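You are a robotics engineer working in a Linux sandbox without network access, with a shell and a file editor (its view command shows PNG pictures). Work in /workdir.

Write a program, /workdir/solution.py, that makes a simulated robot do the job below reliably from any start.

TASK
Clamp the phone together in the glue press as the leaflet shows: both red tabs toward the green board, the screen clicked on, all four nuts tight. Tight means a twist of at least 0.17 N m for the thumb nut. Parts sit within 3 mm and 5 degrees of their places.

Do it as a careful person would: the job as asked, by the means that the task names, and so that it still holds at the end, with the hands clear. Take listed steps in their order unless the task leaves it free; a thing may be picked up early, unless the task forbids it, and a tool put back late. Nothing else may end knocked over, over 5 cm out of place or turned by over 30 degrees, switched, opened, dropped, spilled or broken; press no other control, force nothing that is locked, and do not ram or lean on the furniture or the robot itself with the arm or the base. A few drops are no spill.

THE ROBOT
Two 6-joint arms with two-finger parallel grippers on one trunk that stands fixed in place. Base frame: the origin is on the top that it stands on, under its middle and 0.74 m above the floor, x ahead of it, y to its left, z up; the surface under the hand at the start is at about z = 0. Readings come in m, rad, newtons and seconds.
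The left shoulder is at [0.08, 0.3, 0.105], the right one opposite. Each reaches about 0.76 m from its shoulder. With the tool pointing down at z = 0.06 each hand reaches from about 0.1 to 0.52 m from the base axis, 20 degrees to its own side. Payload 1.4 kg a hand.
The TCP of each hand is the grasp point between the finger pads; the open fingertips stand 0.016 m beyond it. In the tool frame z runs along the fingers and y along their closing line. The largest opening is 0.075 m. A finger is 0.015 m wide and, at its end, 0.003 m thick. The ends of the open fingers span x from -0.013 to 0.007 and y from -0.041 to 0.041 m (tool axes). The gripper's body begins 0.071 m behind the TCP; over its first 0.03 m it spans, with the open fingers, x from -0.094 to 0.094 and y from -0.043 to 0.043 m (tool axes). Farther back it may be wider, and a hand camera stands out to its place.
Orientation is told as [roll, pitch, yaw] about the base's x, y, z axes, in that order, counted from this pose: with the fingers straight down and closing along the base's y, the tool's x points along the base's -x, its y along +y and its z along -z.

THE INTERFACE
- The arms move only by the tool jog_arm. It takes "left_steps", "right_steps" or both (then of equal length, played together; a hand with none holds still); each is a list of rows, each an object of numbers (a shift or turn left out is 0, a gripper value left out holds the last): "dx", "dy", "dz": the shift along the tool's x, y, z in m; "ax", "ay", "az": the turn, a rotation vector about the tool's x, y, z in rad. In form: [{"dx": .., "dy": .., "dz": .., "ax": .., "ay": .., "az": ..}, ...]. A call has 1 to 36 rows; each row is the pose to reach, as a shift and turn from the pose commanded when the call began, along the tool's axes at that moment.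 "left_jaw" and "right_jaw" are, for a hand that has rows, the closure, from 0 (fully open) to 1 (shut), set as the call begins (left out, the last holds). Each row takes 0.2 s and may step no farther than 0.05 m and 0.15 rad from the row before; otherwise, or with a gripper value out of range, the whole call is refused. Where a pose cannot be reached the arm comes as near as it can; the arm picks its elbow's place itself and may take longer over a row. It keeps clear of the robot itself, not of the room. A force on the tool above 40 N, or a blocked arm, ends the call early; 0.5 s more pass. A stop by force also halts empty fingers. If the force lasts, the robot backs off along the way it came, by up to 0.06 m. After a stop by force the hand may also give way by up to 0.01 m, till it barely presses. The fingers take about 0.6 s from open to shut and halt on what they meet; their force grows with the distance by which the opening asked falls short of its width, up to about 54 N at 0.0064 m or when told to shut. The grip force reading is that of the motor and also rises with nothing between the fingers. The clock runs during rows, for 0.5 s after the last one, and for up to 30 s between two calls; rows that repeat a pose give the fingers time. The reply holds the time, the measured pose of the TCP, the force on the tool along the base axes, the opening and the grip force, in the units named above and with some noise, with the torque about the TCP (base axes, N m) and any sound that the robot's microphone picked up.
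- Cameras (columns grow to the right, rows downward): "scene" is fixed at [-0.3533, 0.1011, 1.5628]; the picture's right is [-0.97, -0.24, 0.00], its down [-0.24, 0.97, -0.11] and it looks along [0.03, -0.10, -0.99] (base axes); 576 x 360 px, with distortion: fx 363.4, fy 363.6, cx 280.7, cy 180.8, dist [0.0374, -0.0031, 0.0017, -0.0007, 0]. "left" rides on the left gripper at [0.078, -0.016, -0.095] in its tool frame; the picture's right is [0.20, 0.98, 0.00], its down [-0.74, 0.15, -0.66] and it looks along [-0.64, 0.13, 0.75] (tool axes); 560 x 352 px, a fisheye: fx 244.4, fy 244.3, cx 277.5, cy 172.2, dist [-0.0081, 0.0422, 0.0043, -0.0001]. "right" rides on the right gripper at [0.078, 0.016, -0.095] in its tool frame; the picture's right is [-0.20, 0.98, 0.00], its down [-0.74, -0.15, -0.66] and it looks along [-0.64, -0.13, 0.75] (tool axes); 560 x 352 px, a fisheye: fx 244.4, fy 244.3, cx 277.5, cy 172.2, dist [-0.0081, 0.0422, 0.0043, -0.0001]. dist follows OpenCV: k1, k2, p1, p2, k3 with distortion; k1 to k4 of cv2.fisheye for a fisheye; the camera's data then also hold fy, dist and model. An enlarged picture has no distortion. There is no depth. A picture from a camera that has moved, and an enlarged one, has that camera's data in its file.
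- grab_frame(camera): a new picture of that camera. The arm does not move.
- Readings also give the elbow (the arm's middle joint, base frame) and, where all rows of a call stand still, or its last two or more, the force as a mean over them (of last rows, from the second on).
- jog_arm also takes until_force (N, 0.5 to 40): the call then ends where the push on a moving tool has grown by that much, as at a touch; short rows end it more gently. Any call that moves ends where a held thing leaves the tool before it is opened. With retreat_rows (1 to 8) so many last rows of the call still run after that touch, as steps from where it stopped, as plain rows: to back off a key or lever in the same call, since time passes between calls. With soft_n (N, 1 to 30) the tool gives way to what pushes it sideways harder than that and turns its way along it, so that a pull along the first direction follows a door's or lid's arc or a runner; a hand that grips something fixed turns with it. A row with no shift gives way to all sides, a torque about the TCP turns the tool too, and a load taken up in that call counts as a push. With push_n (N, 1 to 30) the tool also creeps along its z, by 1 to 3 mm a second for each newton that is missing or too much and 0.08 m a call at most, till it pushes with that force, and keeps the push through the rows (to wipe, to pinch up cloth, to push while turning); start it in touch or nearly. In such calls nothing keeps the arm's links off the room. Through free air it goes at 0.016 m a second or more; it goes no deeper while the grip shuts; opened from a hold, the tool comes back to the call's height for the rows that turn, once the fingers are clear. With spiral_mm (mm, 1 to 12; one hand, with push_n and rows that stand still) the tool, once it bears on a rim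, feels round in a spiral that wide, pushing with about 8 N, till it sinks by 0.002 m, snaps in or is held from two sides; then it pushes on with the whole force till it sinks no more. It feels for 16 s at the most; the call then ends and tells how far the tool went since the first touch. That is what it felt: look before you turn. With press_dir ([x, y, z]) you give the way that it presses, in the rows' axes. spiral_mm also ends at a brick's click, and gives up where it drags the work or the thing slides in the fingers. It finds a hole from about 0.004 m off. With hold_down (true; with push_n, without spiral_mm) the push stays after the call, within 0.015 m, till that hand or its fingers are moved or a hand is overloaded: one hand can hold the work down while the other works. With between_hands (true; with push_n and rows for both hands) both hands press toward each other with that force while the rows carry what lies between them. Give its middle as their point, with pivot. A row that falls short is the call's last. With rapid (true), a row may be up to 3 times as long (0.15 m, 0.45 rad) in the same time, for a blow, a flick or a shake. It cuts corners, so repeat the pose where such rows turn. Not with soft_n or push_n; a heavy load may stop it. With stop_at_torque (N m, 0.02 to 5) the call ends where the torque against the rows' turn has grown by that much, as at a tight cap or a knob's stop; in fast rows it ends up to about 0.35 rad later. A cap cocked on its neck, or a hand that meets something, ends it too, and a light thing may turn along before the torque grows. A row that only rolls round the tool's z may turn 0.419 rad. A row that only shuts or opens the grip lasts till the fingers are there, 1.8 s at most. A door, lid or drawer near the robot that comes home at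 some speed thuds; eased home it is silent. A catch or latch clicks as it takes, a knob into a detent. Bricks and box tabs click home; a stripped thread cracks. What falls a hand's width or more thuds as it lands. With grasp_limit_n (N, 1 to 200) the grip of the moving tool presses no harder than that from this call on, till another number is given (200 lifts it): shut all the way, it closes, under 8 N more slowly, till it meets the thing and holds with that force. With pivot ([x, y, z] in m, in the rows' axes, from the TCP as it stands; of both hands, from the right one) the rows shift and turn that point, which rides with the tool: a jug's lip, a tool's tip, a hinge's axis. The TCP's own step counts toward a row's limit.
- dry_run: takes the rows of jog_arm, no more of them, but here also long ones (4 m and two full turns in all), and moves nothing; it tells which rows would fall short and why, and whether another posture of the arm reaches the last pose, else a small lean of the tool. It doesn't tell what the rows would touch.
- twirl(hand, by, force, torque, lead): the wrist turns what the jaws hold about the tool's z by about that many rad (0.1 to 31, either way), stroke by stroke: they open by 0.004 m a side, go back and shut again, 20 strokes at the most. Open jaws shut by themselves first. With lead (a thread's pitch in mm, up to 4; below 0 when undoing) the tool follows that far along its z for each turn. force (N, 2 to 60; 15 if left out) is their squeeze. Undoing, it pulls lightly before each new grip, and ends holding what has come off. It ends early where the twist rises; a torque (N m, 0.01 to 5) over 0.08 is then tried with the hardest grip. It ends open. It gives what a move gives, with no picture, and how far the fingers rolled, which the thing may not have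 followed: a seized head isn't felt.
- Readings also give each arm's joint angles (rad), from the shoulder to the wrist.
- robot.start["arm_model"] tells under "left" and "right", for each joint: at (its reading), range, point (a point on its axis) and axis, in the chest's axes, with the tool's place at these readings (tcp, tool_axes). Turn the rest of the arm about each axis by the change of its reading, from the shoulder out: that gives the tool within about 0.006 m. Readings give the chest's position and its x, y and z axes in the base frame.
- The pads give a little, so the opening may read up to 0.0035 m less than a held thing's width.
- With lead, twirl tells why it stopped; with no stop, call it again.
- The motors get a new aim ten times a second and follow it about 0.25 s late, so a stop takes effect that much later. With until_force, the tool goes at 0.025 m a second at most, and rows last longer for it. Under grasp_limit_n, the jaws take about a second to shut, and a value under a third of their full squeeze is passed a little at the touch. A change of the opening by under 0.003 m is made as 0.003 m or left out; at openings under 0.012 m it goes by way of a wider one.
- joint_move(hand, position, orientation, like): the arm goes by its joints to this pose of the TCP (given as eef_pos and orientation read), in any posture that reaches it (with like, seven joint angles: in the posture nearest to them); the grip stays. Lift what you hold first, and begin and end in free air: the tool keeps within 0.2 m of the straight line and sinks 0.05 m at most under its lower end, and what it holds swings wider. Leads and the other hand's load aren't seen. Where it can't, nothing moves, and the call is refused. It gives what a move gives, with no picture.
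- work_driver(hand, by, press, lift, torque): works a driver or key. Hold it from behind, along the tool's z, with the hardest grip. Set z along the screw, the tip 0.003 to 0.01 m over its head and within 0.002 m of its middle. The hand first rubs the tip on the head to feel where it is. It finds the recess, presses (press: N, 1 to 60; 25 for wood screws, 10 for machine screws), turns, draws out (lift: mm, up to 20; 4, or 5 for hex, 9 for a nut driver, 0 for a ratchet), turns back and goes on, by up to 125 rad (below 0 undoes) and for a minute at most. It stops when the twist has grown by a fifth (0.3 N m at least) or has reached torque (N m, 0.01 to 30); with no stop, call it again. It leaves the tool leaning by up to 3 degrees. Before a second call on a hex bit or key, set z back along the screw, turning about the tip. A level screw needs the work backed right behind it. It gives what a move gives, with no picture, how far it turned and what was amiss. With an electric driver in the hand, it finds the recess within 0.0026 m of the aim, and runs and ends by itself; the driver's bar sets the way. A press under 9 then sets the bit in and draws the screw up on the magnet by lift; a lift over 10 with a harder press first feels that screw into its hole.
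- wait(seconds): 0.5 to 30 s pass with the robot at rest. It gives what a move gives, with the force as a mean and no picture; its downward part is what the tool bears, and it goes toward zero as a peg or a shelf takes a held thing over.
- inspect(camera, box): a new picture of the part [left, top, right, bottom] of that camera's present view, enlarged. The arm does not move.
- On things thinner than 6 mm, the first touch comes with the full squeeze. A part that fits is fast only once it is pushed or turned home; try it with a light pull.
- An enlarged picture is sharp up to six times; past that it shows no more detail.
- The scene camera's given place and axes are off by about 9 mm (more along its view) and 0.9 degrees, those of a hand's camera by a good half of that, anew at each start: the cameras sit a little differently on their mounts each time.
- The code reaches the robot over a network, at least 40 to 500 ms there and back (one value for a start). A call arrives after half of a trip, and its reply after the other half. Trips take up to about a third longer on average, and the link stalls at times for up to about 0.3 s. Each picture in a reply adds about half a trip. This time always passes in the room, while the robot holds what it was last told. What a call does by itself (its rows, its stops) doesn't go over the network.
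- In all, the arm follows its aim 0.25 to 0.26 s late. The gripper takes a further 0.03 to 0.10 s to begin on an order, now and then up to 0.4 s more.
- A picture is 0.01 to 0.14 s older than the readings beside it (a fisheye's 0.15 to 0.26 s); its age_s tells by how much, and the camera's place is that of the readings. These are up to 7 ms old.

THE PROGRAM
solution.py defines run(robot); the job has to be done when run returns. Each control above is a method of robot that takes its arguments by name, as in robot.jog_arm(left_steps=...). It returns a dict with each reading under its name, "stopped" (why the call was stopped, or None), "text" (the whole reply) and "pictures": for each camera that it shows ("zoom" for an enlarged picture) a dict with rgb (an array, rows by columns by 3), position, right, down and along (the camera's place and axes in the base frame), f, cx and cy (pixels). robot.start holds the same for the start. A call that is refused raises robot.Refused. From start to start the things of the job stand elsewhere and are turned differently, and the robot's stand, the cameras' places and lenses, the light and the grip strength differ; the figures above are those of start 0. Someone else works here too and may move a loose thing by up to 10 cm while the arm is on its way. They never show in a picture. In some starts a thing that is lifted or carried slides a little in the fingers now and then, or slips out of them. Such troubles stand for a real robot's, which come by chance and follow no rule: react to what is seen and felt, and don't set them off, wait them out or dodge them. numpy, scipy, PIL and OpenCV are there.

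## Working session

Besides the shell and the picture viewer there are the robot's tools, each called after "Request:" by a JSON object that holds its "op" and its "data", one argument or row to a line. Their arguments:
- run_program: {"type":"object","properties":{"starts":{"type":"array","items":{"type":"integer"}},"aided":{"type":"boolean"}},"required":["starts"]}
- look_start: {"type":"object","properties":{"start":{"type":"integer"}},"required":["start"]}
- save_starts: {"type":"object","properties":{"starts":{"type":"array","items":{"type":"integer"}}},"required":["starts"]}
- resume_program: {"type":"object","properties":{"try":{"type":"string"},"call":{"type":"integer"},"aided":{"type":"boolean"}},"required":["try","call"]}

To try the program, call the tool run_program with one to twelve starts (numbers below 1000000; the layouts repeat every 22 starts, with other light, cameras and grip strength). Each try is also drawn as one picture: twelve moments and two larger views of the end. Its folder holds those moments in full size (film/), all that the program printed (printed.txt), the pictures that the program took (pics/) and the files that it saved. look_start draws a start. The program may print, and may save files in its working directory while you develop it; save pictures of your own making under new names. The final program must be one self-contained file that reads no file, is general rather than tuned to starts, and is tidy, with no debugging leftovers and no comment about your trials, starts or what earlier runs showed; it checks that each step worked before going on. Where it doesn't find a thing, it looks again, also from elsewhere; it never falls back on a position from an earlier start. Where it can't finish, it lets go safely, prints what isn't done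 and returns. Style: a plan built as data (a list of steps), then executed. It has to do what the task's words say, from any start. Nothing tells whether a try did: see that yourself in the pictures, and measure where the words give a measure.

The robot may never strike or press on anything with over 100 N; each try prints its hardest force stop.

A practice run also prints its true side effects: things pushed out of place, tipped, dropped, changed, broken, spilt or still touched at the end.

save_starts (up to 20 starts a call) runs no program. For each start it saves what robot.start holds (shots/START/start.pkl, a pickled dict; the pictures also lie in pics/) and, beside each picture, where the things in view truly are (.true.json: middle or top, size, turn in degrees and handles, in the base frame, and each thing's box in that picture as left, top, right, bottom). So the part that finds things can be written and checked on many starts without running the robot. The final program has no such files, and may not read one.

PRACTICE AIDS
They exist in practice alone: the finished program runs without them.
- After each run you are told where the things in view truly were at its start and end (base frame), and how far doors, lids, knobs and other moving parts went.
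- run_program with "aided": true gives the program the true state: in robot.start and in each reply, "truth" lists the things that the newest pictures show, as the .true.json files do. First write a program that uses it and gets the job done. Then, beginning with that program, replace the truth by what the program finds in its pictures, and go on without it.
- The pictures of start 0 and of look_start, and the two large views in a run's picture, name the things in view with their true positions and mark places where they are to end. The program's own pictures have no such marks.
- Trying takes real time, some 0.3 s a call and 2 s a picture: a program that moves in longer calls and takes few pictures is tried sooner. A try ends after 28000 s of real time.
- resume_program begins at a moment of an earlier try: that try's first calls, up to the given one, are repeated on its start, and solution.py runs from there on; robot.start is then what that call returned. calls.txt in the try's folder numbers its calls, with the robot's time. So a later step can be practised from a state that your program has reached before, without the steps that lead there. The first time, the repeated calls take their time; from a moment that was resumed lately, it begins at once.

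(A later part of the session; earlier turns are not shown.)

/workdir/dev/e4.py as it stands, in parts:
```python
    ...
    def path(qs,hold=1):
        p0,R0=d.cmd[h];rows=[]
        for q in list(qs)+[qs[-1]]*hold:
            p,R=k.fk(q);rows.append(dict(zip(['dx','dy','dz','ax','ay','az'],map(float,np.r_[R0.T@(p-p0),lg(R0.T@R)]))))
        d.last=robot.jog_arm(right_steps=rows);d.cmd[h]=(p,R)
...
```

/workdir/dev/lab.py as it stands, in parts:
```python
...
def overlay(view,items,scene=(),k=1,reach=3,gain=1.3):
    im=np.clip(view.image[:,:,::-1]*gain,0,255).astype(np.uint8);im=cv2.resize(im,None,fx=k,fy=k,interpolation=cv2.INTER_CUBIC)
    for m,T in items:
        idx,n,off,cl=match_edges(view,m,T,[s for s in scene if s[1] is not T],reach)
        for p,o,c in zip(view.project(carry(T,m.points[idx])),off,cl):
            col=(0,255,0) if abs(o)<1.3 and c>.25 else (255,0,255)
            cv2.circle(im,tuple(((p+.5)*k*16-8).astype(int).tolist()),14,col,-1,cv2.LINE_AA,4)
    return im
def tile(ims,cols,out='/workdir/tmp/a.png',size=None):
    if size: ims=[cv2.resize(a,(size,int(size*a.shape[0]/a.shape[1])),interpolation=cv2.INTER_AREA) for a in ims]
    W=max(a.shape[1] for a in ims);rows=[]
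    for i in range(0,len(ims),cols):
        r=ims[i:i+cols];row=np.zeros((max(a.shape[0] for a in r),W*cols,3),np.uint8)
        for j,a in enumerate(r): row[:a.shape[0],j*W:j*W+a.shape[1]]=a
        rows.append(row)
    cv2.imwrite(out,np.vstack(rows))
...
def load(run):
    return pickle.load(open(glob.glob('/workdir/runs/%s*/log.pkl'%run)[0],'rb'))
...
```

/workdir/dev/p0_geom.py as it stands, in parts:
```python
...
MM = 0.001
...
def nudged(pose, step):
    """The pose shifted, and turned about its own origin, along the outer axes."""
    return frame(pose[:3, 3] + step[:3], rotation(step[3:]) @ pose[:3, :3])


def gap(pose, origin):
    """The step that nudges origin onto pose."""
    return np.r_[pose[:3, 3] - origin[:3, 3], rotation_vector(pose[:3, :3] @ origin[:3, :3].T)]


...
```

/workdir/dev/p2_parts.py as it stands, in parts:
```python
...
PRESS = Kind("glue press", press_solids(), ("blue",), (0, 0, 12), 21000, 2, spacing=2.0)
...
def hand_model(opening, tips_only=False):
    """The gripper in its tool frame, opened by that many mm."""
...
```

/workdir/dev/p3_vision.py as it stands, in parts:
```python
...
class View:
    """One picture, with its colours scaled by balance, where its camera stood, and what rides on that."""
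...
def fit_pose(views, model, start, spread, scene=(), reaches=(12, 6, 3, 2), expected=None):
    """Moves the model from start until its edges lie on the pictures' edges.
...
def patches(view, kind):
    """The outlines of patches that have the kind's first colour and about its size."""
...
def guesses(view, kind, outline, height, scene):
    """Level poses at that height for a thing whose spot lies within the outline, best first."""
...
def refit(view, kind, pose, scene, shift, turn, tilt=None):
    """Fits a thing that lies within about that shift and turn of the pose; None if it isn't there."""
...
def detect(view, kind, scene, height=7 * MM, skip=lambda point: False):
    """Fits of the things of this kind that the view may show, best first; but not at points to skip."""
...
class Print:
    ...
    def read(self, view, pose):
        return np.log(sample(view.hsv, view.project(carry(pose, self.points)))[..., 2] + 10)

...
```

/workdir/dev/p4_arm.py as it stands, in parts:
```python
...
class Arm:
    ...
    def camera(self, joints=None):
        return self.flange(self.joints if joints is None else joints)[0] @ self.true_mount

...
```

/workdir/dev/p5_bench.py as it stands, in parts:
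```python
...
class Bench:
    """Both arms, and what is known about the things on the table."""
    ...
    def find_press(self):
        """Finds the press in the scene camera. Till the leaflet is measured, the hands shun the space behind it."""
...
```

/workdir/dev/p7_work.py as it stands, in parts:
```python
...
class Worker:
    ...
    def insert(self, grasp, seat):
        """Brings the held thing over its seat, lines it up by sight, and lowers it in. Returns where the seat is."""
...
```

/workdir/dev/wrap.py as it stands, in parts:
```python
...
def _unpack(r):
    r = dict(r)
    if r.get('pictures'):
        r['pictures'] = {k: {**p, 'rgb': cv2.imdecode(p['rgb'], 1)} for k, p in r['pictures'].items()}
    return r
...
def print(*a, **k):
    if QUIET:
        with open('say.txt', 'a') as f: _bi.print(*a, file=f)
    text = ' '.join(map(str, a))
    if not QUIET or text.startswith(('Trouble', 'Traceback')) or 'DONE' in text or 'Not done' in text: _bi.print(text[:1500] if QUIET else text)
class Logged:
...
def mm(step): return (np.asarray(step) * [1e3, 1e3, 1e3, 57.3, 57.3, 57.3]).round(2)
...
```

```bash
cd /workdir; sed -n '/lay the battery/,$p' runs/022_start6/say.txt | grep -v "press [01]\.\|GONE \[\]$" | sed 's/ t=[0-9]* r=[0-9]*//' | tr -s ' ' | cut -c1-170 | head -130
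```

```text
[#102] ===== lay the battery in, its tab toward the board cpu 58
[#102] plan left battery direct cost 0.86 hold [ 0. 0. 16.8 0. 0. 0. ] open 0.0501
[#104] things 
 battery [429. 362. 7. -8. 10. 68.] merit 79 NEW GONE ['battery']
[#104] plan left screen relay to [150. 90. 0. 0. 0. 0.] cost 0.00 hold [ 0. 0. 14.5 0. 0. 0. ] open 0.07210000000000001
[#106] plan left battery direct cost 0.86 hold [ 0. 0. 16.8 0. 0. 0. ] open 0.0501
[#110] print 1.0 1.0 [0. 0. 0. 0. 0. 0.]
[#110] close 1.0 124 [ 0.47 -1.1 2.26 -4.13 3.9 0.29] at [429.1 361.11 11.34 -8.88 16.03 68.36] f 924
[#112] down [ 0.29 -0.02 1.35 -0.08 -0.12 0.09] [-0.9, 0.5, 0.9]
[#113] grip 0.0351 21.0 [ 1.22 0. -1.87 0. 0.03 0. ]
[#117] print 0.94 1.0 [-0.59 0.3 0.62 0.83 -0.57 0.5 ]
[#117] load 0 1.0 40 [-0.5 -1.05 0.3 -0.12 -0.1 -0.36]
[#117] off [ 1.11 1.28 1.85 0.12 -0.1 -0.81]
[#120] settled [-0.66 1.18 -0.57 0.1 0.16 -0.09]
[#122] lowered 0.0 [-1.65 1.23 2.77 0.26 -0.02 -0.12] [-0.2, 0.2, 8.8]
[#123] felt [-0.78 2.01 2.53 0.48 -0.2 -0.01] [2.4, -2.3, 6.8]
[#130] print 0.87 1.0 [-0.73 1.84 3.65 2.92 -2.17 0.76]
[#130] seat battery 1.0 40 [-0.14 2.12 6.05 2.56 -2.21 0.67]
Trouble: the battery does not sit in its place.
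[#130] TROUBLE
[#134] plan left battery direct cost 1.72 hold [ 0. 0. 16.8 0. 0. 0. ] open 0.0501
[#138] print 0.96 1.0 [-0.82 0.99 1.84 1.74 -2.26 1. ]
[#138] close 1.0 40 [-1.25 -0.23 -1.13 -1.44 0.06 0.15] at [302.82 53.68 26.42 2.61 -0.72 -93.03] f 925
[#140] down [ 0.22 -0.46 -0.18 -0.22 -0.05 0.03] [-0.8, -0.1, 3.3]
[#141] grip 0.0351 20.8 [-0.82 0. -1.21 0. -0.34 0. ]
[#145] print 0.94 1.0 [-0.54 0.59 0.93 0.95 -0.58 0.29]
[#145] load 0 1.0 40 [ 0.34 -1.07 -0.02 -0.32 -0.69 0.07]
[#145] off [1.11 0.7 0.08 0.86 0.48 0.12]
[#146] settled [ 0.02 -0.24 0.16 -0.17 0.05 -0.06]
[#148] lowered 0.0 [-0.02 0.95 2.59 0.2 -0.2 -0.01] [-0.4, -2.5, 14.7]
[#149] felt [-0.04 1.2 2.07 0.43 -0.29 -0.07] [1.8, -2.8, 9.3]
[#156] print 0.87 1.0 [-0.74 1.77 3.58 3.12 -2.26 0.86]
[#156] seat battery 1.0 40 [ 0.48 2.02 6.07 2.74 -2.33 1.07]
Trouble: the battery does not sit in its place.
[#156] TROUBLE
[#161] plan left battery direct cost 1.71 hold [ 0. 0. 16.8 0. 0. 0. ] open 0.0501
[#165] print 0.96 1.0 [-0.87 0.98 1.9 1.94 -2.23 1.09]
[#165] close 1.0 40 [-1.04 -0.22 -1.39 -1.55 0.2 0.16] at [303.65 53.59 26.17 2.63 -0.63 -92.62] f 934
[#167] down [ 0.62 -1.31 -0.47 -0.18 -0.07 0.01] [-0.4, 0.8, 3.0]
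[#168] grip 0.0 0.5 [-4.97 0. 0.33 0. -1.12 0. ]
Trouble: the fingers have missed the battery.
[#168] TROUBLE
[#172] plan left battery direct cost 2.62 hold [-13. 0. 16.8 0. 0. 0. ] open 0.0501
[#176] print 0.98 1.0 [-0.92 1.42 1.98 1.19 -1.69 0.87]
[#176] close 1.0 40 [ 1.08 -0.64 0.45 -0.85 0.53 0.09] at [304.73 52.95 26.62 1.54 -0.91 -92.53] f 929
[#178] down [-0.22 -0.19 -0. -0.19 -0.07 -0.03] [-0.2, 0.5, 1.2]
[#179] grip 0.0351 26.8 [ 0.68 0. -1.31 0. -0.22 0. ]
[#183] print 0.96 1.0 [-0.79 0.5 0.82 0.87 -1. 0.93]
[#183] load 0 1.0 40 [-1.11 -1.1 -0.4 -0.54 0.03 -0.89]
[#183] off [ 1.73 0.8 -0.67 0.36 0.5 -1.02]
[#186] settled [0.56 0.99 0.02 0.05 0.01 0.07]
[#188] lowered 0.0 [ 0.46 1.31 3.72 0.29 -0.19 0.21] [0.1, -2.1, 15.0]
[#189] felt [ 0.34 1.38 4.03 0.15 -0.2 -0.03] [1.0, -2.1, 8.0]
[#193] print 0.96 1.0 [-0.78 0.95 1.35 0.97 -3.11 1.18]
[#193] load 0 1.0 40 [-1.13 -1. -2.05 -3.5 1.43 -0.69]
[#193] off [ 0.51 0.93 -2.63 -0.96 3.03 0.14]
[#196] settled [ 1.53 0.65 0.15 0.05 -0.22 -0.2 ]
#197 jog_arm stopped in row 5 (left hand): the force on the tool changed by as much as was asked 
[#197] STOP [-2.0, 2.9, 0.3] [-0.05, -0.03, 0.0] 0.0351
[#198] lowered 0.0 [ 2.45 0.65 6.88 0.2 -0.43 -0.03] [0.0, 1.1, 2.2]
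[#199] felt [ 1.21 -0.18 5.79 0.22 -0.64 -0.24] [0.7, -2.0, 6.0]
[#204] print 0.95 1.0 [-0.66 1.58 1.96 1.03 -3.93 1.05]
[#204] load 1 1.0 40 [-0.98 -1.03 -2.49 -4.47 3.55 -0.48]
[#204] off [ 0.76 0.74 -0.6 -1.85 1.09 0.33]
[#207] settled [ 0.5 -2.12 -1.58 -0.29 0.01 -0.21]
#208 jog_arm stopped in row 4 (left hand): the force on the tool changed by as much as was asked 
[#208] STOP [-2.6, 1.5, 1.7] [-0.01, -0.04, -0.05] 0.0351
[#209] lowered 0.0 [ 1.08 -2.14 5.5 -0.35 -0.19 -0.09] [-0.8, -0.5, 1.3]
[#210] felt [ 0.91 -2.33 4.37 -0.65 -0.38 -0.03] [0.4, -2.2, 8.1]
[#214] print 0.95 1.0 [-0.58 1. 1.8 1.95 -4.12 1.08]
[#214] load 0 0.95 38 [-0.99 -1.03 -2.43 -4.45 3.91 -0.46]
[#214] off [ 0.12 0.54 -1.11 -0.36 -0.07 0.17]
[#216] settled [-0.07 -0.12 -0.25 0.18 0.03 -0.11]
#217 jog_arm stopped in row 5 (left hand): the force on the tool changed by as much as was asked 
[#217] STOP [-0.2, 0.7, 4.9] [0.0, -0.1, 0.01] 0.0351
[#220] lowered 0.0 [-0.33 1.45 3.67 0.1 0. 0.06] [-1.9, 0.1, 14.8]
[#221] felt [ 0.13 1.37 3.84 -0.04 -0.32 0.42] [-0.4, -1.5, 12.1]
[#225] print 0.95 1.0 [-0.58 1.07 1.84 1.92 -4.04 1.09]
[#225] load 0 0.95 38 [-1.01 -1.05 -2.46 -4.42 3.74 -0.47]
[#225] off [ 0.91 -0.63 -0.53 -0.03 -0.23 -0.06]
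[#228] settled [ 1.11 -1.03 0.35 -0.11 -0.22 0.12]
#229 jog_arm stopped in row 6 (left hand): the force on the tool changed by as much as was asked 
[#229] STOP [-0.9, 1.2, 3.0] [0.0, -0.07, 0.0] 0.0351
#231 jog_arm stopped in row 4 (left hand): the force on the tool changed by as much as was asked 
[#231] STOP [-1.1, -0.5, 3.6] [0.02, -0.04, 0.01] 0.0351
[#232] lowered 0.0 [ 0.5 -1.22 5.06 -0.4 -0.4 0.01] [-1.1, 0.8, 1.9]
[#233] felt [ 0.17 -1.55 4.38 -0.47 -0.42 -0.17] [0.6, -2.3, 9.1]
Trouble: the battery does not go into its place.
[#234] TROUBLE
#237 jog_arm stopped in row 5 (left hand): the force on the tool changed by as much as was asked 
[#237] STOP [-1.7, 1.1, 5.2] [-0.09, -0.03, -0.03] 0.0351
#239 jog_arm stopped in row 4 (left hand): the force on the tool changed by as much as was asked 
[#239] STOP [-1.4, 0.3, 3.6] [-0.08, 0.02, -0.03] 0.0351
[#246] plan left battery direct cost 1.43 hold [-2.5 0. 17.39 0. -9. 0. ] open 0.0501
[#252] print 0.84 1.0 [ 2.5 0.77 2.8 -1.19 -1.46 0.96]
[#252] close 0.95 161 [ 0.09 1.26 1.13 -1.75 -3.74 1.05] at [ 178.27 33.18 3.25 3.26 -2.07 -179.18] f 930
[#254] down [ 0.62 -0.79 1.05 -0.07 -0.17 0.14] [-0.4, 0.8, -0.9]
[#255] grip 0.0351 26.3 [ 1.28 0. -2.41 0. 0.44 0. ]
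[#259] print 0.04 1.0 [-0.62 3.47 2.92 2.58 -2.81 2.48]
[#259] load 2 0.5 55 [-5.52 0.04 -9.87 0.27 -1.41 -0.1 ]
Trouble: the battery does not sit in the fingers as it should.
[#259] TROUBLE
[#269] plan left battery direct cost 1.49 hold [-2.5 0. 17.39 0. -9. 0. ] open 0.0501
[#274] print 0.87 1.0 [ 2.52 0.81 2.91 -1.09 -1.45 0.92]
[#274] close 0.95 161 [ 0.98 1.67 1. -1.6 -3.69 1.25] at [ 180.13 32.94 3.21 3.15 -2.06 -178.57] f 930
[#276] down [ 0.99 -0.36 0.19 -0.12 -0.09 -0.03] [0.2, 0.0, 1.1]
[#277] grip 0.0351 21.0 [ 1. 0. -1.06 0. 0.35 0. ]
[#281] print 0.95 1.0 [-0.7 0.59 0.77 0.54 -0.54 0.62]
[#281] load 0 1.0 40 [-0.69 -1.13 -0.13 -0.18 0.28 -0.44]
[#281] off [ 0.47 -0.04 0.61 -0.4 0.07 -0.18]
[#284] settled [ 0.2 -0.87 0.28 -0.13 -0.04 -0.08]
#285 jog_arm stopped in row 6 (left hand): the force on the tool changed by as much as was asked 
[#285] STOP [0.8, 0.3, 4.1] [0.02, 0.02, -0.02] 0.0351
#287 jog_arm stopped in row 5 (left hand): the force on the tool changed by as much as was asked 
[#287] STOP [0.1, 0.0, 5.2] [-0.02, 0.03, 0.0] 0.0351
[#288] lowered 0.0 [ 0.26 0.2 4.21 -0.3 -0.17 0.04] [-1.2, 0.8, 1.4]
[#289] felt [ 0.06 0.04 3.3 0.07 -0.2 0.04] [2.0, -1.7, 8.3]
[#293] print 0.95 1.0 [-0.79 1.47 1.81 1.37 -1.55 0.78]
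[#293] load 0 1.0 46 [-0.86 -1.07 -2.44 -1.6 2.39 -0.49]
[#293] off [ 0.01 -0.17 -2.14 -2.29 1.61 -0.36]
[#296] settled [ 1.33 -1.11 0.11 -0.19 -0.31 -0.02]
#297 jog_arm stopped in row 6 (left hand): the force on the tool changed by as much as was asked 
[#297] STOP [0.1, 1.7, 2.8] [0.05, -0.03, 0.02] 0.0351
#299 jog_arm stopped in row 5 (left hand): the force on the tool changed by as much as was asked 
[#299] STOP [-0.9, -0.1, 3.6] [0.06, -0.03, 0.02] 0.0351
[#300] lowered 0.0 [ 1.7 -0.76 4.7 -0.35 -0.45 0.09] [-1.3, 2.1, -0.7]
[#301] felt [ 1.04 -0.76 3.74 -0.19 -0.3 0.02] [1.0, -0.9, 9.3]
[#305] print 0.94 1.0 [-0.79 2. 2.05 1.14 -2.45 0.9 ]
[#305] load 1 1.0 53 [-0.81 -1.03 -3.29 -2.97 4.57 -0.14]
[#305] off [-0.11 0.03 -1.58 -2.2 1.51 0.07]
```

```bash
cd /workdir; cat tmp/t27.py; cat dev/lab.py | head -80; python tmp/t27.py 022_start6 battery,body 109 117 129 137 145 155 164 183 193 251 2>&1 | cut -c1-200
```

```text
import sys; sys.path.insert(0,'/workdir/dev'); from lab import *; import lab
log=load(sys.argv[1]); names=sys.argv[2].split(',')
for n in map(int,sys.argv[3:]):
    r=log[n][2]; tr=r.get('truth')
    if tr is None: print(n,log[n][0],'no truth'); continue
    th=tr['things'] if isinstance(tr,dict) and 'things' in tr else tr
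    if isinstance(th,dict): th=[t for v in th.values() for t in (v['things'] if isinstance(v,dict) else v)]
    print(n,log[n][0],[(t['name'],t.get('centre') or t.get('middle') or t.get('top'),t.get('yaw'),t.get('tilt')) for t in th if any(k in t['name'] for k in names)])
"""development helpers (not part of the solution)"""
import os,pickle,sys,time,glob,json
_D=os.path.dirname(os.path.abspath(__file__))
for _f in sorted(glob.glob(_D+'/p[0-9]*.py')): exec(compile(open(_f).read(),_f,'exec'))
np.set_printoptions(precision=4,suppress=True,linewidth=170)
def overlay(view,items,scene=(),k=1,reach=3,gain=1.3):
    im=np.clip(view.image[:,:,::-1]*gain,0,255).astype(np.uint8);im=cv2.resize(im,None,fx=k,fy=k,interpolation=cv2.INTER_CUBIC)
    for m,T in items:
        idx,n,off,cl=match_edges(view,m,T,[s for s in scene if s[1] is not T],reach)
        for p,o,c in zip(view.project(carry(T,m.points[idx])),off,cl):
            col=(0,255,0) if abs(o)<1.3 and c>.25 else (255,0,255)
            cv2.circle(im,tuple(((p+.5)*k*16-8).astype(int).tolist()),14,col,-1,cv2.LINE_AA,4)
    return im
def tile(ims,cols,out='/workdir/tmp/a.png',size=None):
    if size: ims=[cv2.resize(a,(size,int(size*a.shape[0]/a.shape[1])),interpolation=cv2.INTER_AREA) for a in ims]
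    W=max(a.shape[1] for a in ims);rows=[]
    for i in range(0,len(ims),cols):
        r=ims[i:i+cols];row=np.zeros((max(a.shape[0] for a in r),W*cols,3),np.uint8)
        for j,a in enumerate(r): row[:a.shape[0],j*W:j*W+a.shape[1]]=a
        rows.append(row)
    cv2.imwrite(out,np.vstack(rows))
def fit_params(build,par,free,obs,iters=4,verbose=True):
    """obs: list of [views,pose,spread,scene,expected(,variant)]; refines free entries of dict par"""
    from scipy.spatial import cKDTree
    for it in range(iters):
        cache={}
        def get(var):
            if var not in cache:
                m=build(par,*var);D=[];key=lambda a:np.c_[a.points,a.normals[0]*1e-3+a.normals[1]*1e-3,a.owner]
                for k in free:
                    q=dict(par);q[k]+=.01;m2=build(q,*var)
                    d,j=cKDTree(key(m2)).query(key(m));dd=(m2.points[j]-m.points)/.01
                    dd-=m.tangents*np.sum(dd*m.tangents,1)[:,None];dd[norm(dd)>3e-3]=0;D.append(dd)
                cache[var]=m,np.array(D)
            return cache[var]
        H=np.eye(len(free))*1.;g=np.zeros(len(free));R=[]
        for o in obs:
            views,T,sp,scene,ex=o[:5];m,D=get(tuple(o[5:]));f=fit_pose(views,m,T,sp,scene,(6,4,3,2),ex);o[1]=T=f.pose
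            A=[];b=[];w=[]
            for v in views:
                idx,n,off,cl=match_edges(v,m,T,scene,8 if it<iters-3 else 3);W=carry(T,m.points[idx]);L=carry(inverse(v.pose),W)
                pull=(np.c_[n,-np.sum(n*L[:,:2],1)/L[:,2]]*v.f/L[:,2:])@v.pose[:3,:3].T
                A.append(np.c_[pull,np.cross(W-T[:3,3],pull),np.einsum('kni,ni->nk',D[:,idx],pull@T[:3,:3])]);b.append(off);w.append(cl/(1+(off/(3 if it<iters-3 else .8))**2))
            A=np.vstack(A);b=np.concatenate(b);w=np.concatenate(w);N=A.T@(A*w[:,None]);r=A.T@(w*b);P=np.diag(1/np.square(sp));N[:6,:6]+=P;r[:6]+=P@gap(ex,T)
            S=N[6:,:6]@np.linalg.inv(N[:6,:6]);H+=N[6:,6:]-S@N[:6,6:];g+=r[6:]-S@r[:6];R.append(np.abs(b[w>.1]))
        d=np.linalg.solve(H,g)
        for k,x in zip(free,d): par[k]+=x
        if verbose and it in(0,iters-1): print('med %.3f'%np.median(np.concatenate(R)),' '.join('%s=%.2f(%.2f)'%(k,par[k],s) for k,s in zip(free,np.sqrt(np.diag(np.linalg.inv(H))))))
    return par
def ortho(view,T,z,xr,yr,k=8,gamma=.6,grid=10,plane='xy'):
    xs=np.arange(xr[0],xr[1],1/k)+.5/k;ys=np.arange(yr[1],yr[0],-1/k)-.5/k;X,Y=np.meshgrid(xs,ys);Z=np.full(X.shape,z)
    P=np.stack({'xy':[X,Y,Z],'xz':[X,Z,Y],'yz':[Z,X,Y]}[plane],-1)*MM
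    im=(255*(np.clip(sample(view.image,view.project(carry(T,P))),0,255)/255)**gamma)[:,:,::-1].astype(np.uint8).copy()
    for x in range(-200,200,grid):
        u=int((x-xr[0])*k);v=int((yr[1]-x)*k)
        cv2.line(im,(u,0),(u,8),(0,255,255));cv2.putText(im,str(x),(u-8,20),0,.35,(0,255,255));cv2.line(im,(0,v),(8,v),(0,255,255));cv2.putText(im,str(x),(9,v+4),0,.35,(0,255,255))
        for y in range(-200,200,grid): cv2.circle(im,(u,int((yr[1]-y)*k)),1,(0,255,255),-1)
    return im
exec(open(_D+'/wrap.py').read())
def load(run):
    return pickle.load(open(glob.glob('/workdir/runs/%s*/log.pkl'%run)[0],'rb'))
def truth(s):
    seen={}
    for f in glob.glob('/workdir/shots/%d/pics/000_*.true.json'%s):
        for t in json.load(open(f))['things']:
            c=t.get('centre') or t.get('top') or t.get('middle')
            if c: seen[(t['name'],tuple(c))]=t
    return seen
NAMES={'end stop':STOP,'open phone body':BODY,'slim battery':BATTERY,'replacement screen':SCREEN,'press pad':PAD,'pressure plate':PLATE,'clamp bar':BAR,'thumb nut':NUT}
def true_poses(tr):
    out=[]
    for (name,c),t in tr.items():
        if name in NAMES:
            k=NAMES[name]; yaw=np.radians(t['yaw']+(90 if k in(STOP,BAR) else 0))
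            T=flat(*c,yaw)@frame(-k.model.middle); out.append((k,T,t.get('tilt',0)))
    return out
def mkview(image,f,centre,fish,pose):
    v=View.__new__(View); v.image,v.f,v.centre,v.fisheye,v.pose=image,f,centre,fish,pose
    v.size=np.array(image.shape[1::-1]); v.hsv=cv2.cvtColor(image,cv2.COLOR_RGB2HSV); v.shades={}; return v
def replay(run,exp,upto=None):
109 jog_arm [('open phone body', [0.265, 0.06, 0.023], -90.0, 0), ('slim battery', [0.37, 0.39, 0.01], 72.0, 14)]
117 inspect [('open phone body', [0.265, 0.06, 0.023], -90.0, 0), ('slim battery', [0.265, 0.067, 0.031], -90.0, 4)]
129 grab_frame [('open phone body', [0.265, 0.061, 0.023], -90.0, 0), ('slim battery', [0.265, 0.07, 0.025], -90.0, 2)]
137 jog_arm [('open phone body', [0.265, 0.061, 0.023], -90.0, 0), ('slim battery', [0.265, 0.07, 0.025], -90.0, 2)]
145 inspect [('open phone body', [0.264, 0.061, 0.023], -90.0, 0), ('slim battery', [0.265, 0.067, 0.033], -91.0, 4)]
155 grab_frame [('open phone body', [0.265, 0.061, 0.023], -90.0, 0), ('slim battery', [0.266, 0.07, 0.025], -90.0, 2)]
164 jog_arm [('open phone body', [0.265, 0.061, 0.023], -90.0, 0), ('slim battery', [0.266, 0.07, 0.025], -90.0, 2)]
183 inspect [('open phone body', [0.266, 0.061, 0.023], -90.0, 0), ('slim battery', [0.265, 0.066, 0.033], -90.0, 3)]
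193 inspect [('open phone body', [0.266, 0.061, 0.023], -90.0, 0), ('slim battery', [0.266, 0.067, 0.035], -91.0, 2)]
251 jog_arm [('open phone body', [0.265, 0.061, 0.023], -90.0, 0), ('slim battery', [0.138, 0.043, 0.002], -176.0, 0)]
```

```bash
cd /workdir; f() { sed 's/ t=[0-9]* r=[0-9]*//' | tr -s ' ' | cut -c1-190; }; sed -n '1,/put end stop 1/p' runs/022_start7/say.txt | grep -v "merit" | f | head -70; sed -n '/screw nut 4/,$p' runs/022_start7/say.txt | grep -v "press [01]\.\|GONE \[\]$" | f | head -70
```

```text
[#0] ===== find the press and the parts cpu 1
[#3] press 0.52 362 [ -7.42 -31.79 3.97 -5.11 -11.19 178.31]
[#5] press 0.7 468 [ 31.58 7.33 4.25 3.25 5.8 179.33]
[#7] press 0.51 364 [ 6.35 -2.76 -3.95 -2.4 0.98 0.07]
[#13] press 0.89 520 [ 44.94 28.05 -3.9 6.62 9.6 179.44]
[#15] press 0.64 397 [ 18.09 1.38 -7.04 -6.35 -2.97 -176.9 ]
[#17] press 0.71 421 [ 30.94 19.25 1.92 -1.07 -2.55 -175.52]
[#19] press 0.54 389 [ 2.09 3.11 -1.26 -0.18 -0.38 1.19]
Trouble: the right camera does not show its fingers.
[#19] TROUBLE
[#24] press 0.59 423 [ 6.75 5.33 -3.92 -1.32 0.72 -1.25]
Trouble: the right camera does not show its fingers.
[#24] TROUBLE
[#29] press 0.64 464 [ 8.55 5.52 -3.93 -0.9 0.98 -0.36]
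[#30] leaflet 54 0.76 [-47.69 343.01 -0.08 0. -0.03 4.21]
[#30] right errors [ 0. 0.058 -0.031 0.036 0.008 -0.003 -0.004 -0.011 -0.005 0.014 -0.005 0.015 0.001 0.007 -0. -0. -0. 0. 0.001 0.001 0.002 -0.03 0.01 -0.026] fingers [-6.2 2.1 -1.97 1.22 -
[#30] things 
[#33] press 0.88 587 [ 9.17 18.39 -0.18 2.72 3.07 179.32]
[#35] press 0.95 606 [ 1. -3.29 -0.01 0.07 0.9 179.8 ]
[#37] press 0.94 624 [ 3.15 -5.4 2.58 -0.47 0.26 -0.19]
[#39] press 0.94 566 [-0.1 0.97 -1.65 0.51 0.06 -0.4 ]
[#41] press 0.9 649 [ 0.49 0.35 0.23 -0.36 0.14 -0.14]
[#43] press 0.92 669 [-0. 1.29 -0.14 -0.25 0.18 -0.01]
[#45] press 0.95 659 [-0.42 1.11 -0.78 0.49 -0.06 0.22]
[#46] left errors [-0.02 0.003 -0. -0.021 0.03 -0.005 0.002 0.001 0.005 -0.001 0.008 -0.001 -0.023 -0.03 0. 0.001 -0.002 0.006 -0. -0. -0.001 -0.005 -0.002 0.01 ] fingers [ 0.64 -0.3 -0.5 -0
[#46] things 
[#46] ===== put end stop 1 on its pins cpu 47
[#556] ===== screw nut 4 on cpu 173
[#556] plan right thumb nut relay to [330. 30. 0. 0. 0. 45.] cost 1.06 hold [ 0. 0. 19.5 0. 0. -90.01] open 0.0376
[#560] things 
 thumb nut [ 383. -225. 5. -2. 5. 0.] merit 58 NEW GONE ['thumb nut']
[#563] close 0.96 96 [ 7.16 0.73 2.4 -0.58 0.65 -0. ] at [ 390.45 -224.4 7.11 -2.71 5.73 0.01] f 930
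[#565] down [-1.59 0. 1.18 0.08 -0.15 -0.44] [-0.1, -0.4, 0.8]
[#566] grip 0.0 39.6 [ 0.41 0. -3.27 -0. 0.02 -0. ]
Trouble: the fingers have missed the thumb nut.
[#566] TROUBLE
[#570] plan right thumb nut relay to [330. 30. 0. 0. 0. 22.5] cost 2.06 hold [ -9.1 -3.77 19.19 7.46 -37.51 21.67] open 0.0376
[#573] things 
 thumb nut [ 369. -222. -1. -2. 4. -0.] merit 59 NEW GONE ['thumb nut']
Trouble: the thumb nut is not where it was.
[#575] TROUBLE
[#580] things 
 thumb nut [ 385. -228. 4. -2. 4. -0.] merit 58 NEW GONE ['thumb nut']
[#580] plan right thumb nut relay to [330. 30. 0. 0. 0. 22.5] cost 1.66 hold [ -9.1 -3.77 19.19 7.46 -37.51 21.67] open 0.0376
[#583] things 
 thumb nut [ 370. -222. -3. -2. 4. -0.] merit 57 NEW GONE ['thumb nut']
[#586] close 0.95 103 [ 4.09 4.22 1.45 -0.57 0.83 0. ] at [ 374.29 -217.41 -1.56 -2.18 4.71 -0. ] f 930
[#589] down [ 0.27 -0.41 -0.12 -0.02 0.05 -0.08] [0.7, 0.1, -1.6]
[#590] grip 0.0 30.0 [2.72 0. 1.1 0. 0.45 0. ]
Trouble: the fingers have missed the thumb nut.
[#590] TROUBLE
[#594] plan right thumb nut relay to [330. 30. 0. 0. 0. 22.5] cost 1.66 hold [ -9.1 -3.77 19.19 7.46 -37.51 21.67] open 0.0376
[#599] close 0.94 102 [ 1.48 1.12 2.64 0.61 -0.12 -0. ] at [ 372.97 -221.34 -1.42 -1.33 3.78 0. ] f 931
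[#602] down [ 1.4 0.43 1.07 -0.05 -0.43 0.02] [0.0, 0.4, -1.7]
[#603] grip 0.0 39.2 [-0.93 0. 0.27 -0. -0.03 0. ]
Trouble: the fingers have missed the thumb nut.
[#603] TROUBLE
[#607] plan right thumb nut relay to [330. 30. 0. 0. 0. 22.5] cost 1.94 hold [ 0. 0. 19.5 0. 0. -67.5] open 0.0376
[#610] things 
 thumb nut [ 383. -222. 4. -1. 3. -0.] merit 56 NEW GONE ['thumb nut']
Trouble: the thumb nut is not where it was.
[#612] TROUBLE
[#617] things 
 thumb nut [ 370. -222. -3. -1. 4. 0.] merit 61 NEW GONE ['thumb nut']
[#617] plan right thumb nut relay to [330. 30. 0. 0. 0. 22.5] cost 1.87 hold [ 0. 0. 19.5 0. 0. -67.5] open 0.0376
[#619] things 
 thumb nut [ 383. -222. 5. -1. 4. -0.] merit 56 NEW GONE ['thumb nut']
Trouble: the thumb nut is not where it was.
[#621] TROUBLE
[#626] things 
 thumb nut [ 387. -235. 3. -0. 1. -0.] merit 47 NEW GONE ['thumb nut']
[#628] Not done: screw nut 4 on; bring nut 1 to bear on its bar cpu 218
[#628] end
```

```bash
cd /workdir; sed -n '80,200p' dev/lab.py; cat tmp/t14.py; python tmp/t14.py 022_start7 3 5 7 13 15 17 19 24 29
```

```text
def replay(run,exp,upto=None):
    exec(open(_D+'/'+exp+'.py').read(),globals()); log=load(run); logged_run(None,job,old=log[:upto] if upto else log); return log
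def record(run,upto=None):
    """replays a run with its own solution.py and records the close fits"""
    d=glob.glob('/workdir/runs/%s*/'%run)[0]; g={'__name__':'x'}
    exec(compile(open(d+'solution.py').read(),'sol','exec'),g)
    rec=[]; orig=g['fit_closely']; vinit=g['View'].__init__
    def vi(s,picture,pose,balance=1.0,riders=()): vinit(s,picture,pose,balance,riders); s.n=len(g['ROBOT'].log)-1; s.balance=balance
    g['View'].__init__=vi
    def fp(views,model,start,spread,scene,far=4*MM):
        f=orig(views,model,start,spread,scene,far); v=views[0]
        nm=lambda m:next((k for k,x in g.items() if isinstance(x,g['Kind']) and x.model is m),None)
        arm=next(a for a in g['W'].bench.arms if not a.parked)
        rec.append(dict(n=v.n,kind=nm(model),who=[fr.name for fr in __import__('traceback').extract_stack() if fr.name in('take','sight_load','seated','sight_nut')][-1],start=start,pose=f.pose,spread=spread,far=far,support=f.support,count=f.count,weight=f.weight,
             cam=v.pose,balance=v.balance,opening=arm.opening,fingers=arm.fingers,scene=[(nm(m),T) for m,T in scene]))
        return f
    g['fit_closely']=fp; g['say']=lambda *a:None
    log=load(run); init=g['Logged'].__init__
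    g['Logged'].__init__=lambda s,robot,old=None,upto_=None:init(s,None,log[:upto] if upto else log,None)
    g['checkpoint']=lambda *a:None; g['run'](None)
    for r in rec: r['reply']=log[r['n']][2]
    pickle.dump(rec,open('/workdir/tmp/rec_%s.pkl'%run,'wb')); return g
def recs(run,kind=None):
    out={}
    for r in pickle.load(open('/workdir/tmp/rec_%s.pkl'%run,'rb')):
        if r['kind'] is None or kind and r['kind']!=kind or (r['n'],r['kind']) in out: continue
        r['v']=View(list(_unpack(r['reply'])['pictures'].values())[0],r['cam'],r['balance'],[(hand_model(round(r['opening']*1e3)),r['fingers'])]); r['run']=run
        r['K']=globals()[r['kind']]; r['sc']=[(globals()[k].model,T) for k,T in r['scene'] if k]; out[r['n'],r['kind']]=r
    return list(out.values())
def state(run,n):
    global ROBOT
    ROBOT=Logged(None,load(run),None)
    return load_state(glob.glob('/workdir/runs/%s*/'%run)[0]+'ck_%03d.pkl'%n)
def truth_at(log,n):
    tr=log[n][2].get('truth')
    th=tr['things'] if isinstance(tr,dict) and 'things' in tr else tr
    if isinstance(th,dict): th=[t for v in th.values() for t in (v['things'] if isinstance(v,dict) else v)]
    return th or []
def true_at(log,n,name,near=None):
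    for k in range(n,max(0,n-8),-1):
        if isinstance(log[k][2],str): continue
        c=[t for t in truth_at(log,k) if name in t['name']]
        if c: return c[0] if near is None else min(c,key=lambda t:norm(np.array(t['centre'])-near))
import sys; sys.path.insert(0,'/workdir/dev'); from lab import *; import lab
log=load(sys.argv[1]); ims=[]
for n in map(int,sys.argv[2:]):
    r=lab._unpack(log[n][2]); p=list(r['pictures'].values())[0]; im=(255*(p['rgb'][:,:,::-1]/255)**.7).astype(np.uint8).copy(); cv2.putText(im,str(n),(5,20),0,.7,(0,255,255),2); ims.append(im)
tile(ims,2 if len(ims)<5 else 3,size=700 if len(ims)<5 else 520)
```

View /workdir/tmp/a.png

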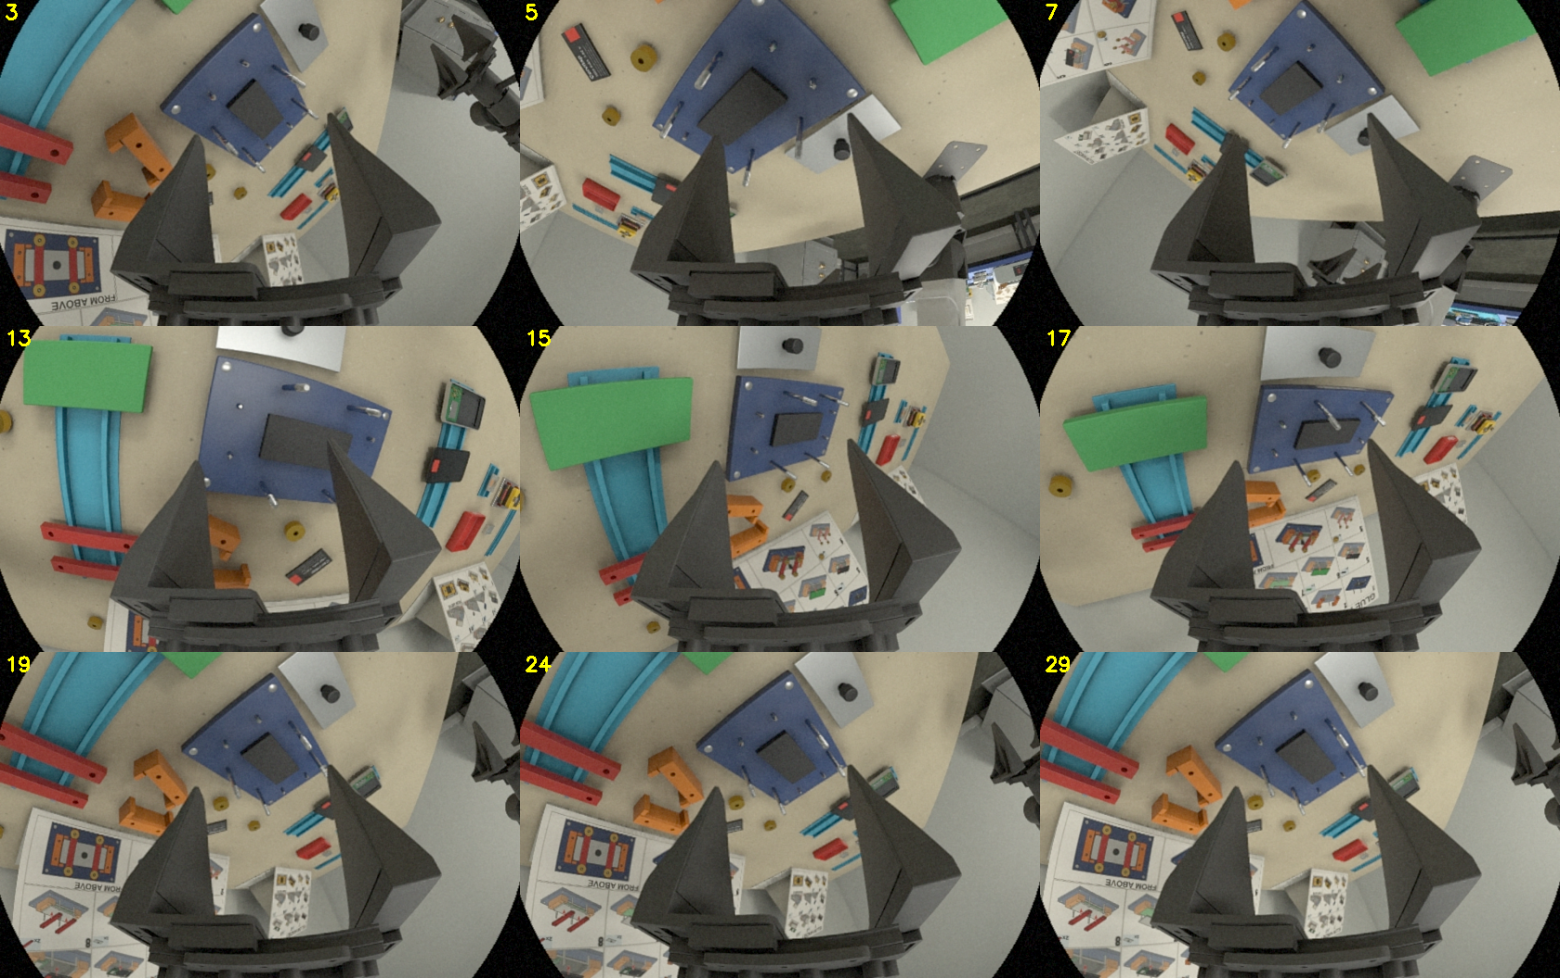

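```bash
cd /workdir; python - <<'E'
import sys; sys.path.insert(0,'/workdir/dev'); from lab import *; import lab
for s in (7,6,4,19,15,9,3,13):
    log=load('022_start%d'%s)
    for h in ('left','right'):
        p=log[0][2]['pictures'][h]; print(s,h,{k:v for k,v in p.items() if k in('f','fx','fy','cx','cy','dist','model')})
E
grep -h " errors" runs/022_start*/say.txt | sed 's/.*\(left\|right\) errors.*fingers/\1/' | cut -c1-150;  for s in 15 19 6 9 3 4 13; do sed -n '1,/put end stop 1/p' runs/022_start$s/say.txt | grep "  press" | awk '{printf "%s ", $5}'; echo; done
```

```text
7 left {'f': 244.4, 'cx': 277.5, 'cy': 172.2, 'fy': 244.3, 'dist': array([-0.0081,  0.0422,  0.0043, -0.0001]), 'model': 'fisheye'}
7 right {'f': 244.4, 'cx': 277.5, 'cy': 172.2, 'fy': 244.3, 'dist': array([-0.0081,  0.0422,  0.0043, -0.0001]), 'model': 'fisheye'}
6 left {'f': 244.4, 'cx': 277.5, 'cy': 172.2, 'fy': 244.3, 'dist': array([-0.0081,  0.0422,  0.0043, -0.0001]), 'model': 'fisheye'}
6 right {'f': 244.4, 'cx': 277.5, 'cy': 172.2, 'fy': 244.3, 'dist': array([-0.0081,  0.0422,  0.0043, -0.0001]), 'model': 'fisheye'}
4 left {'f': 244.4, 'cx': 277.5, 'cy': 172.2, 'fy': 244.3, 'dist': array([-0.0081,  0.0422,  0.0043, -0.0001]), 'model': 'fisheye'}
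4 right {'f': 244.4, 'cx': 277.5, 'cy': 172.2, 'fy': 244.3, 'dist': array([-0.0081,  0.0422,  0.0043, -0.0001]), 'model': 'fisheye'}
19 left {'f': 244.4, 'cx': 277.5, 'cy': 172.2, 'fy': 244.3, 'dist': array([-0.0081,  0.0422,  0.0043, -0.0001]), 'model': 'fisheye'}
19 right {'f': 244.4, 'cx': 277.5, 'cy': 172.2, 'fy': 244.3, 'dist': array([-0.0081,  0.0422,  0.0043, -0.0001]), 'model': 'fisheye'}
15 left {'f': 244.4, 'cx': 277.5, 'cy': 172.2, 'fy': 244.3, 'dist': array([-0.0081,  0.0422,  0.0043, -0.0001]), 'model': 'fisheye'}
15 right {'f': 244.4, 'cx': 277.5, 'cy': 172.2, 'fy': 244.3, 'dist': array([-0.0081,  0.0422,  0.0043, -0.0001]), 'model': 'fisheye'}
9 left {'f': 244.4, 'cx': 277.5, 'cy': 172.2, 'fy': 244.3, 'dist': array([-0.0081,  0.0422,  0.0043, -0.0001]), 'model': 'fisheye'}
9 right {'f': 244.4, 'cx': 277.5, 'cy': 172.2, 'fy': 244.3, 'dist': array([-0.0081,  0.0422,  0.0043, -0.0001]), 'model': 'fisheye'}
3 left {'f': 244.4, 'cx': 277.5, 'cy': 172.2, 'fy': 244.3, 'dist': array([-0.0081,  0.0422,  0.0043, -0.0001]), 'model': 'fisheye'}
3 right {'f': 244.4, 'cx': 277.5, 'cy': 172.2, 'fy': 244.3, 'dist': array([-0.0081,  0.0422,  0.0043, -0.0001]), 'model': 'fisheye'}
13 left {'f': 244.4, 'cx': 277.5, 'cy': 172.2, 'fy': 244.3, 'dist': array([-0.0081,  0.0422,  0.0043, -0.0001]), 'model': 'fisheye'}
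13 right {'f': 244.4, 'cx': 277.5, 'cy': 172.2, 'fy': 244.3, 'dist': array([-0.0081,  0.0422,  0.0043, -0.0001]), 'model': 'fisheye'}
right [ 0.81 -0.09 -0.08 -0.04  0.17  0.25] res [1.79 2.05 2.15 0.85 1.18 0.41]
left [ 0.53  0.18  0.15 -0.43  0.23  0.05] res [0.29 0.24 0.31 0.16 0.18 0.09]
right [-0.11  0.5  -0.51  0.22  0.07 -0.56] res [1.25 2.48 1.7  0.21 0.52 0.16]
left [ 0.24 -0.02  0.02 -0.29 -0.07  0.08] res [0.31 0.54 0.4  0.23 0.18 0.08]
right [ 0.97  0.57 -0.04  0.24  0.27 -0.15] res [0.64 0.42 0.71 0.24 0.19 0.13]
left [ 0.51 -0.09  0.05 -0.11 -0.08 -0.05] res [0.25 0.36 0.3  0.13 0.17 0.11]
right [ 0.19 -1.8  -1.28  0.13  0.02  0.48] res [1.29 3.05 1.66 0.95 0.38 0.32]
left [ 0.34  0.05 -0.29 -0.38 -0.27  0.25] res [0.35 0.51 0.3  0.19 0.12 0.08]
right [ 0.9   0.9  -0.22  0.44  0.38 -0.25] res [0.71 0.47 0.42 0.15 0.18 0.2 ]
left [ 0.39  0.31 -0.2  -0.45 -0.16  0.51] res [0.27 0.43 0.43 0.15 0.09 0.08]
right [ 0.91  0.14 -0.23  0.18 -0.01 -0.45] res [0.58 1.7  0.71 0.44 0.2  0.08]
left [ 0.53 -0.03  0.12 -0.26 -0.09  0.11] res [0.44 0.53 0.34 0.2  0.14 0.07]
right [-6.2   2.1  -1.97  1.22 -1.56 -2.4 ] res [8.92 6.47 2.04 2.15 2.11 1.23]
left [ 0.64 -0.3  -0.5  -0.36 -0.    0.21] res [0.35 0.5  0.31 0.17 0.1  0.09]
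right [ 0.93  0.65 -0.64  0.04 -0.18 -0.15] res [0.44 0.58 0.53 0.15 0.16 0.1 ]
left [ 0.59 -0.14  0.01 -0.3  -0.16  0.45] res [0.34 0.41 0.37 0.12 0.22 0.14]
0.7 0.9 0.92 0.89 0.9 0.91 0.89 -145. 0.88 0.9 0.95 0.92 0.92 0.92 0.89 
0.93 0.89 0.93 0.92 0.91 0.92 0.91 7. 0.91 0.91 0.92 0.92 0.92 0.94 0.88 
0.91 0.69 0.94 0.92 0.96 0.89 0.88 -181. 0.9 0.93 0.89 0.94 0.93 0.92 0.89 
0.9 0.92 0.93 0.91 0.91 0.9 0.92 -245. 0.96 0.92 0.93 0.92 0.97 0.96 0.92 
0.9 0.62 0.58 0.89 0.86 0.88 0.91 -222. 0.88 0.93 0.95 0.91 0.9 0.9 0.88 
0.9 0.91 0.89 0.91 0.9 0.93 0.9 -136. 0.93 0.95 0.96 0.92 0.93 0.91 0.92 
0.82 0.63 0.71 0.92 0.9 0.83 0.88 6. 0.92 0.83 0.95 0.94 0.91 0.88 0.91 
```

```bash
cd /workdir; cat > tmp/t41.py <<'E'
import sys; sys.path.insert(0,'/workdir/dev'); from lab import *; import lab
lab.say=lambda *a:None
def calib_views(run):
    log=load(run); out={'left':[],'right':[]}; last=log[0][2]; done=set()
    for n,(name,kw,r,_) in enumerate(log[:60]):
        if isinstance(r,str): continue
        if name=='inspect' and kw['camera'] in out: done.add(kw['camera'])
        if name=='grab_frame' and kw['camera'] not in done: out[kw['camera']].append((last,lab._unpack(r)['pictures'][kw['camera']]))
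        if 't' in r: last=r
    return log,out
if __name__=='__main__':
  for run in sys.argv[1:]:
    log,vs=calib_views(run); R=Logged(None,log,None); b=Bench(R); b.find_press()
    for arm in b.arms:
        res=[];t0=time.time()
        for reply,pic in vs[arm.hand][:7]:
            arm.read(reply); view=View(pic,arm.camera(),arm.balance,[(hand_model(round(arm.opening/MM)),arm.fingers)])
            rough=detect(view,PRESS,(),0)[:1]
            if not rough: res.append('--'); continue
            f0=refit(view,PRESS,rough[0].pose,(),0.01,0.05) or rough[0]
            fits=[fit_pose([view],PRESS.model,nudged(f0.pose,np.r_[0,0,0,t]),[0.02]*3+[0.1]*3,(),(20,14,9,5,3,2)) for t in 0.1*np.array([[0,0,0],[1,0,0],[-1,0,0],[0,1,0],[0,-1,0]])]
            res.append('%.2f>'%f0.support+'/'.join('%d'%(100*f.support) for f in fits))
        print(run,arm.hand,*res,'%.1f'%(time.time()-t0))
E
python tmp/t41.py 022_start7 022_start3 022_start13 022_start15 022_start6
```

```text
022_start7 left 0.88>88/88/88/88/88 0.96>95/95/95/95/95 0.94>93/93/93/93/93 0.94>93/93/93/93/93 -- 0.57>56/56/66/57/53 0.95>94/94/94/94/94 7.3
022_start7 right 0.52>53/53/51/56/51 0.52>52/57/56/58/52 0.78>92/93/93/93/92 0.91>91/91/90/91/91 0.93>92/92/92/92/92 0.89>89/89/88/88/89 0.94>93/94/94/94/93 8.0
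022_start3 left 0.88>88/88/88/88/88 0.93>92/92/92/92/92 0.93>92/92/92/92/92 0.89>88/88/88/88/88 0.88>87/87/87/87/87 0.90>89/89/89/89/89 0.71>85/85/85/85/85 8.1
022_start3 right 0.90>89/89/89/89/89 0.63>84/84/84/84/84 0.90>90/90/90/90/90 0.89>88/89/88/88/89 0.86>85/86/85/86/85 0.88>88/88/88/88/88 0.92>91/91/91/91/91 7.1
022_start13 left 0.92>92/91/92/92/92 0.83>82/82/83/82/83 0.91>91/91/91/91/91 0.92>92/92/92/92/91 -- 0.84>83/83/83/83/83 0.57>56/56/58/60/57 6.0
022_start13 right 0.82>81/81/81/81/81 0.58>65/46/63/62/56 0.91>90/91/91/91/91 0.92>91/91/92/91/91 0.90>89/89/89/90/89 0.83>82/82/82/82/83 -- 8.4
022_start15 left 0.88>87/87/87/87/87 -- 0.91>91/91/91/91/91 0.58>72/91/67/74/67 0.91>89/90/90/88/90 0.92>92/92/92/92/92 -- 6.6
022_start15 right 0.70>89/89/89/89/89 0.90>89/89/89/89/89 0.92>91/91/91/91/91 0.89>89/89/89/89/89 0.90>90/89/90/90/89 0.91>91/90/91/91/91 0.90>89/89/89/89/89 8.3
022_start6 left 0.90>90/90/90/90/90 0.93>93/93/93/93/93 0.89>89/88/89/89/89 0.94>93/93/94/93/94 0.93>93/93/93/93/93 0.92>92/91/92/91/92 0.74>89/89/89/89/89 8.2
022_start6 right 0.91>90/90/90/90/90 -- 0.94>93/93/94/94/93 0.92>92/92/92/92/92 0.96>96/96/96/96/96 0.89>88/88/88/88/88 0.88>88/88/88/88/87 6.3
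```

```bash
cd /workdir; cat > tmp/t42.py <<'E'
from t41 import *
ims=[]
for run,hand,k in (('022_start7','right',0),('022_start7','right',1),('022_start7','left',4),('022_start7','left',5),('022_start13','right',1),('022_start13','right',6)):
    log,vs=calib_views(run); R=Logged(None,log,None); b=Bench(R); b.find_press(); arm=b.arms[hand=='right']
    reply,pic=vs[hand][k]; arm.read(reply); view=View(pic,arm.camera(),arm.balance,[(hand_model(round(arm.opening/MM)),arm.fingers)])
    gs=[g for o in patches(view,PRESS) for g in guesses(view,PRESS,o,0,())]
    rough=detect(view,PRESS,(),0)[:1]
    print(run,hand,k,len(list(patches(view,PRESS))),len(gs),[mm(gap(g,b.press.pose)).round() for g in gs[:2]], rough and mm(gap(rough[0].pose,b.press.pose)))
    ims.append(overlay(view,[(PRESS.model,rough[0].pose if rough else gs[0] if gs else b.press.pose)],k=1))
tile(ims,3)
E
cd tmp; python t42.py
```

```text
022_start7 right 0 1 35 [array([ -8., -35.,   0.,   0.,   0., 180.]), array([ -7., -29.,   0.,   0.,   0., 174.])] [ -7.48 -31.68   3.84  -4.79 -11.58 178.6 ]
022_start7 right 1 1 31 [array([  9., -36.,   0.,   0.,   0., 180.]), array([  9., -30.,   0.,   0.,   0., 174.])] [  7.26 -37.39   2.32   4.51   0.58 177.87]
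022_start7 left 4 1 35 [array([-12., -32.,   0.,   0.,   0., 180.]), array([ -9., -27.,   0.,   0.,   0., 174.])] []
022_start7 left 5 1 33 [array([ -1., -18.,   0.,   0.,   0., 180.]), array([ -7., -20.,   0.,   0.,   0., 174.])] [  1.52 -16.58  -1.26  -9.84  -8.02 177.84]
022_start13 right 1 1 35 [array([  10.,    9.,    0.,    0.,    0., -171.]), array([  1.,  13.,   0.,   0.,   0., 179.])] [   2.72   17.79   -9.6    -0.68   10.93 -174.39]
022_start13 right 6 1 35 [array([ 10.,   1.,   0.,   0.,   0., 179.]), array([ -3.,   4.,   0.,   0.,   0., 173.])] []
```

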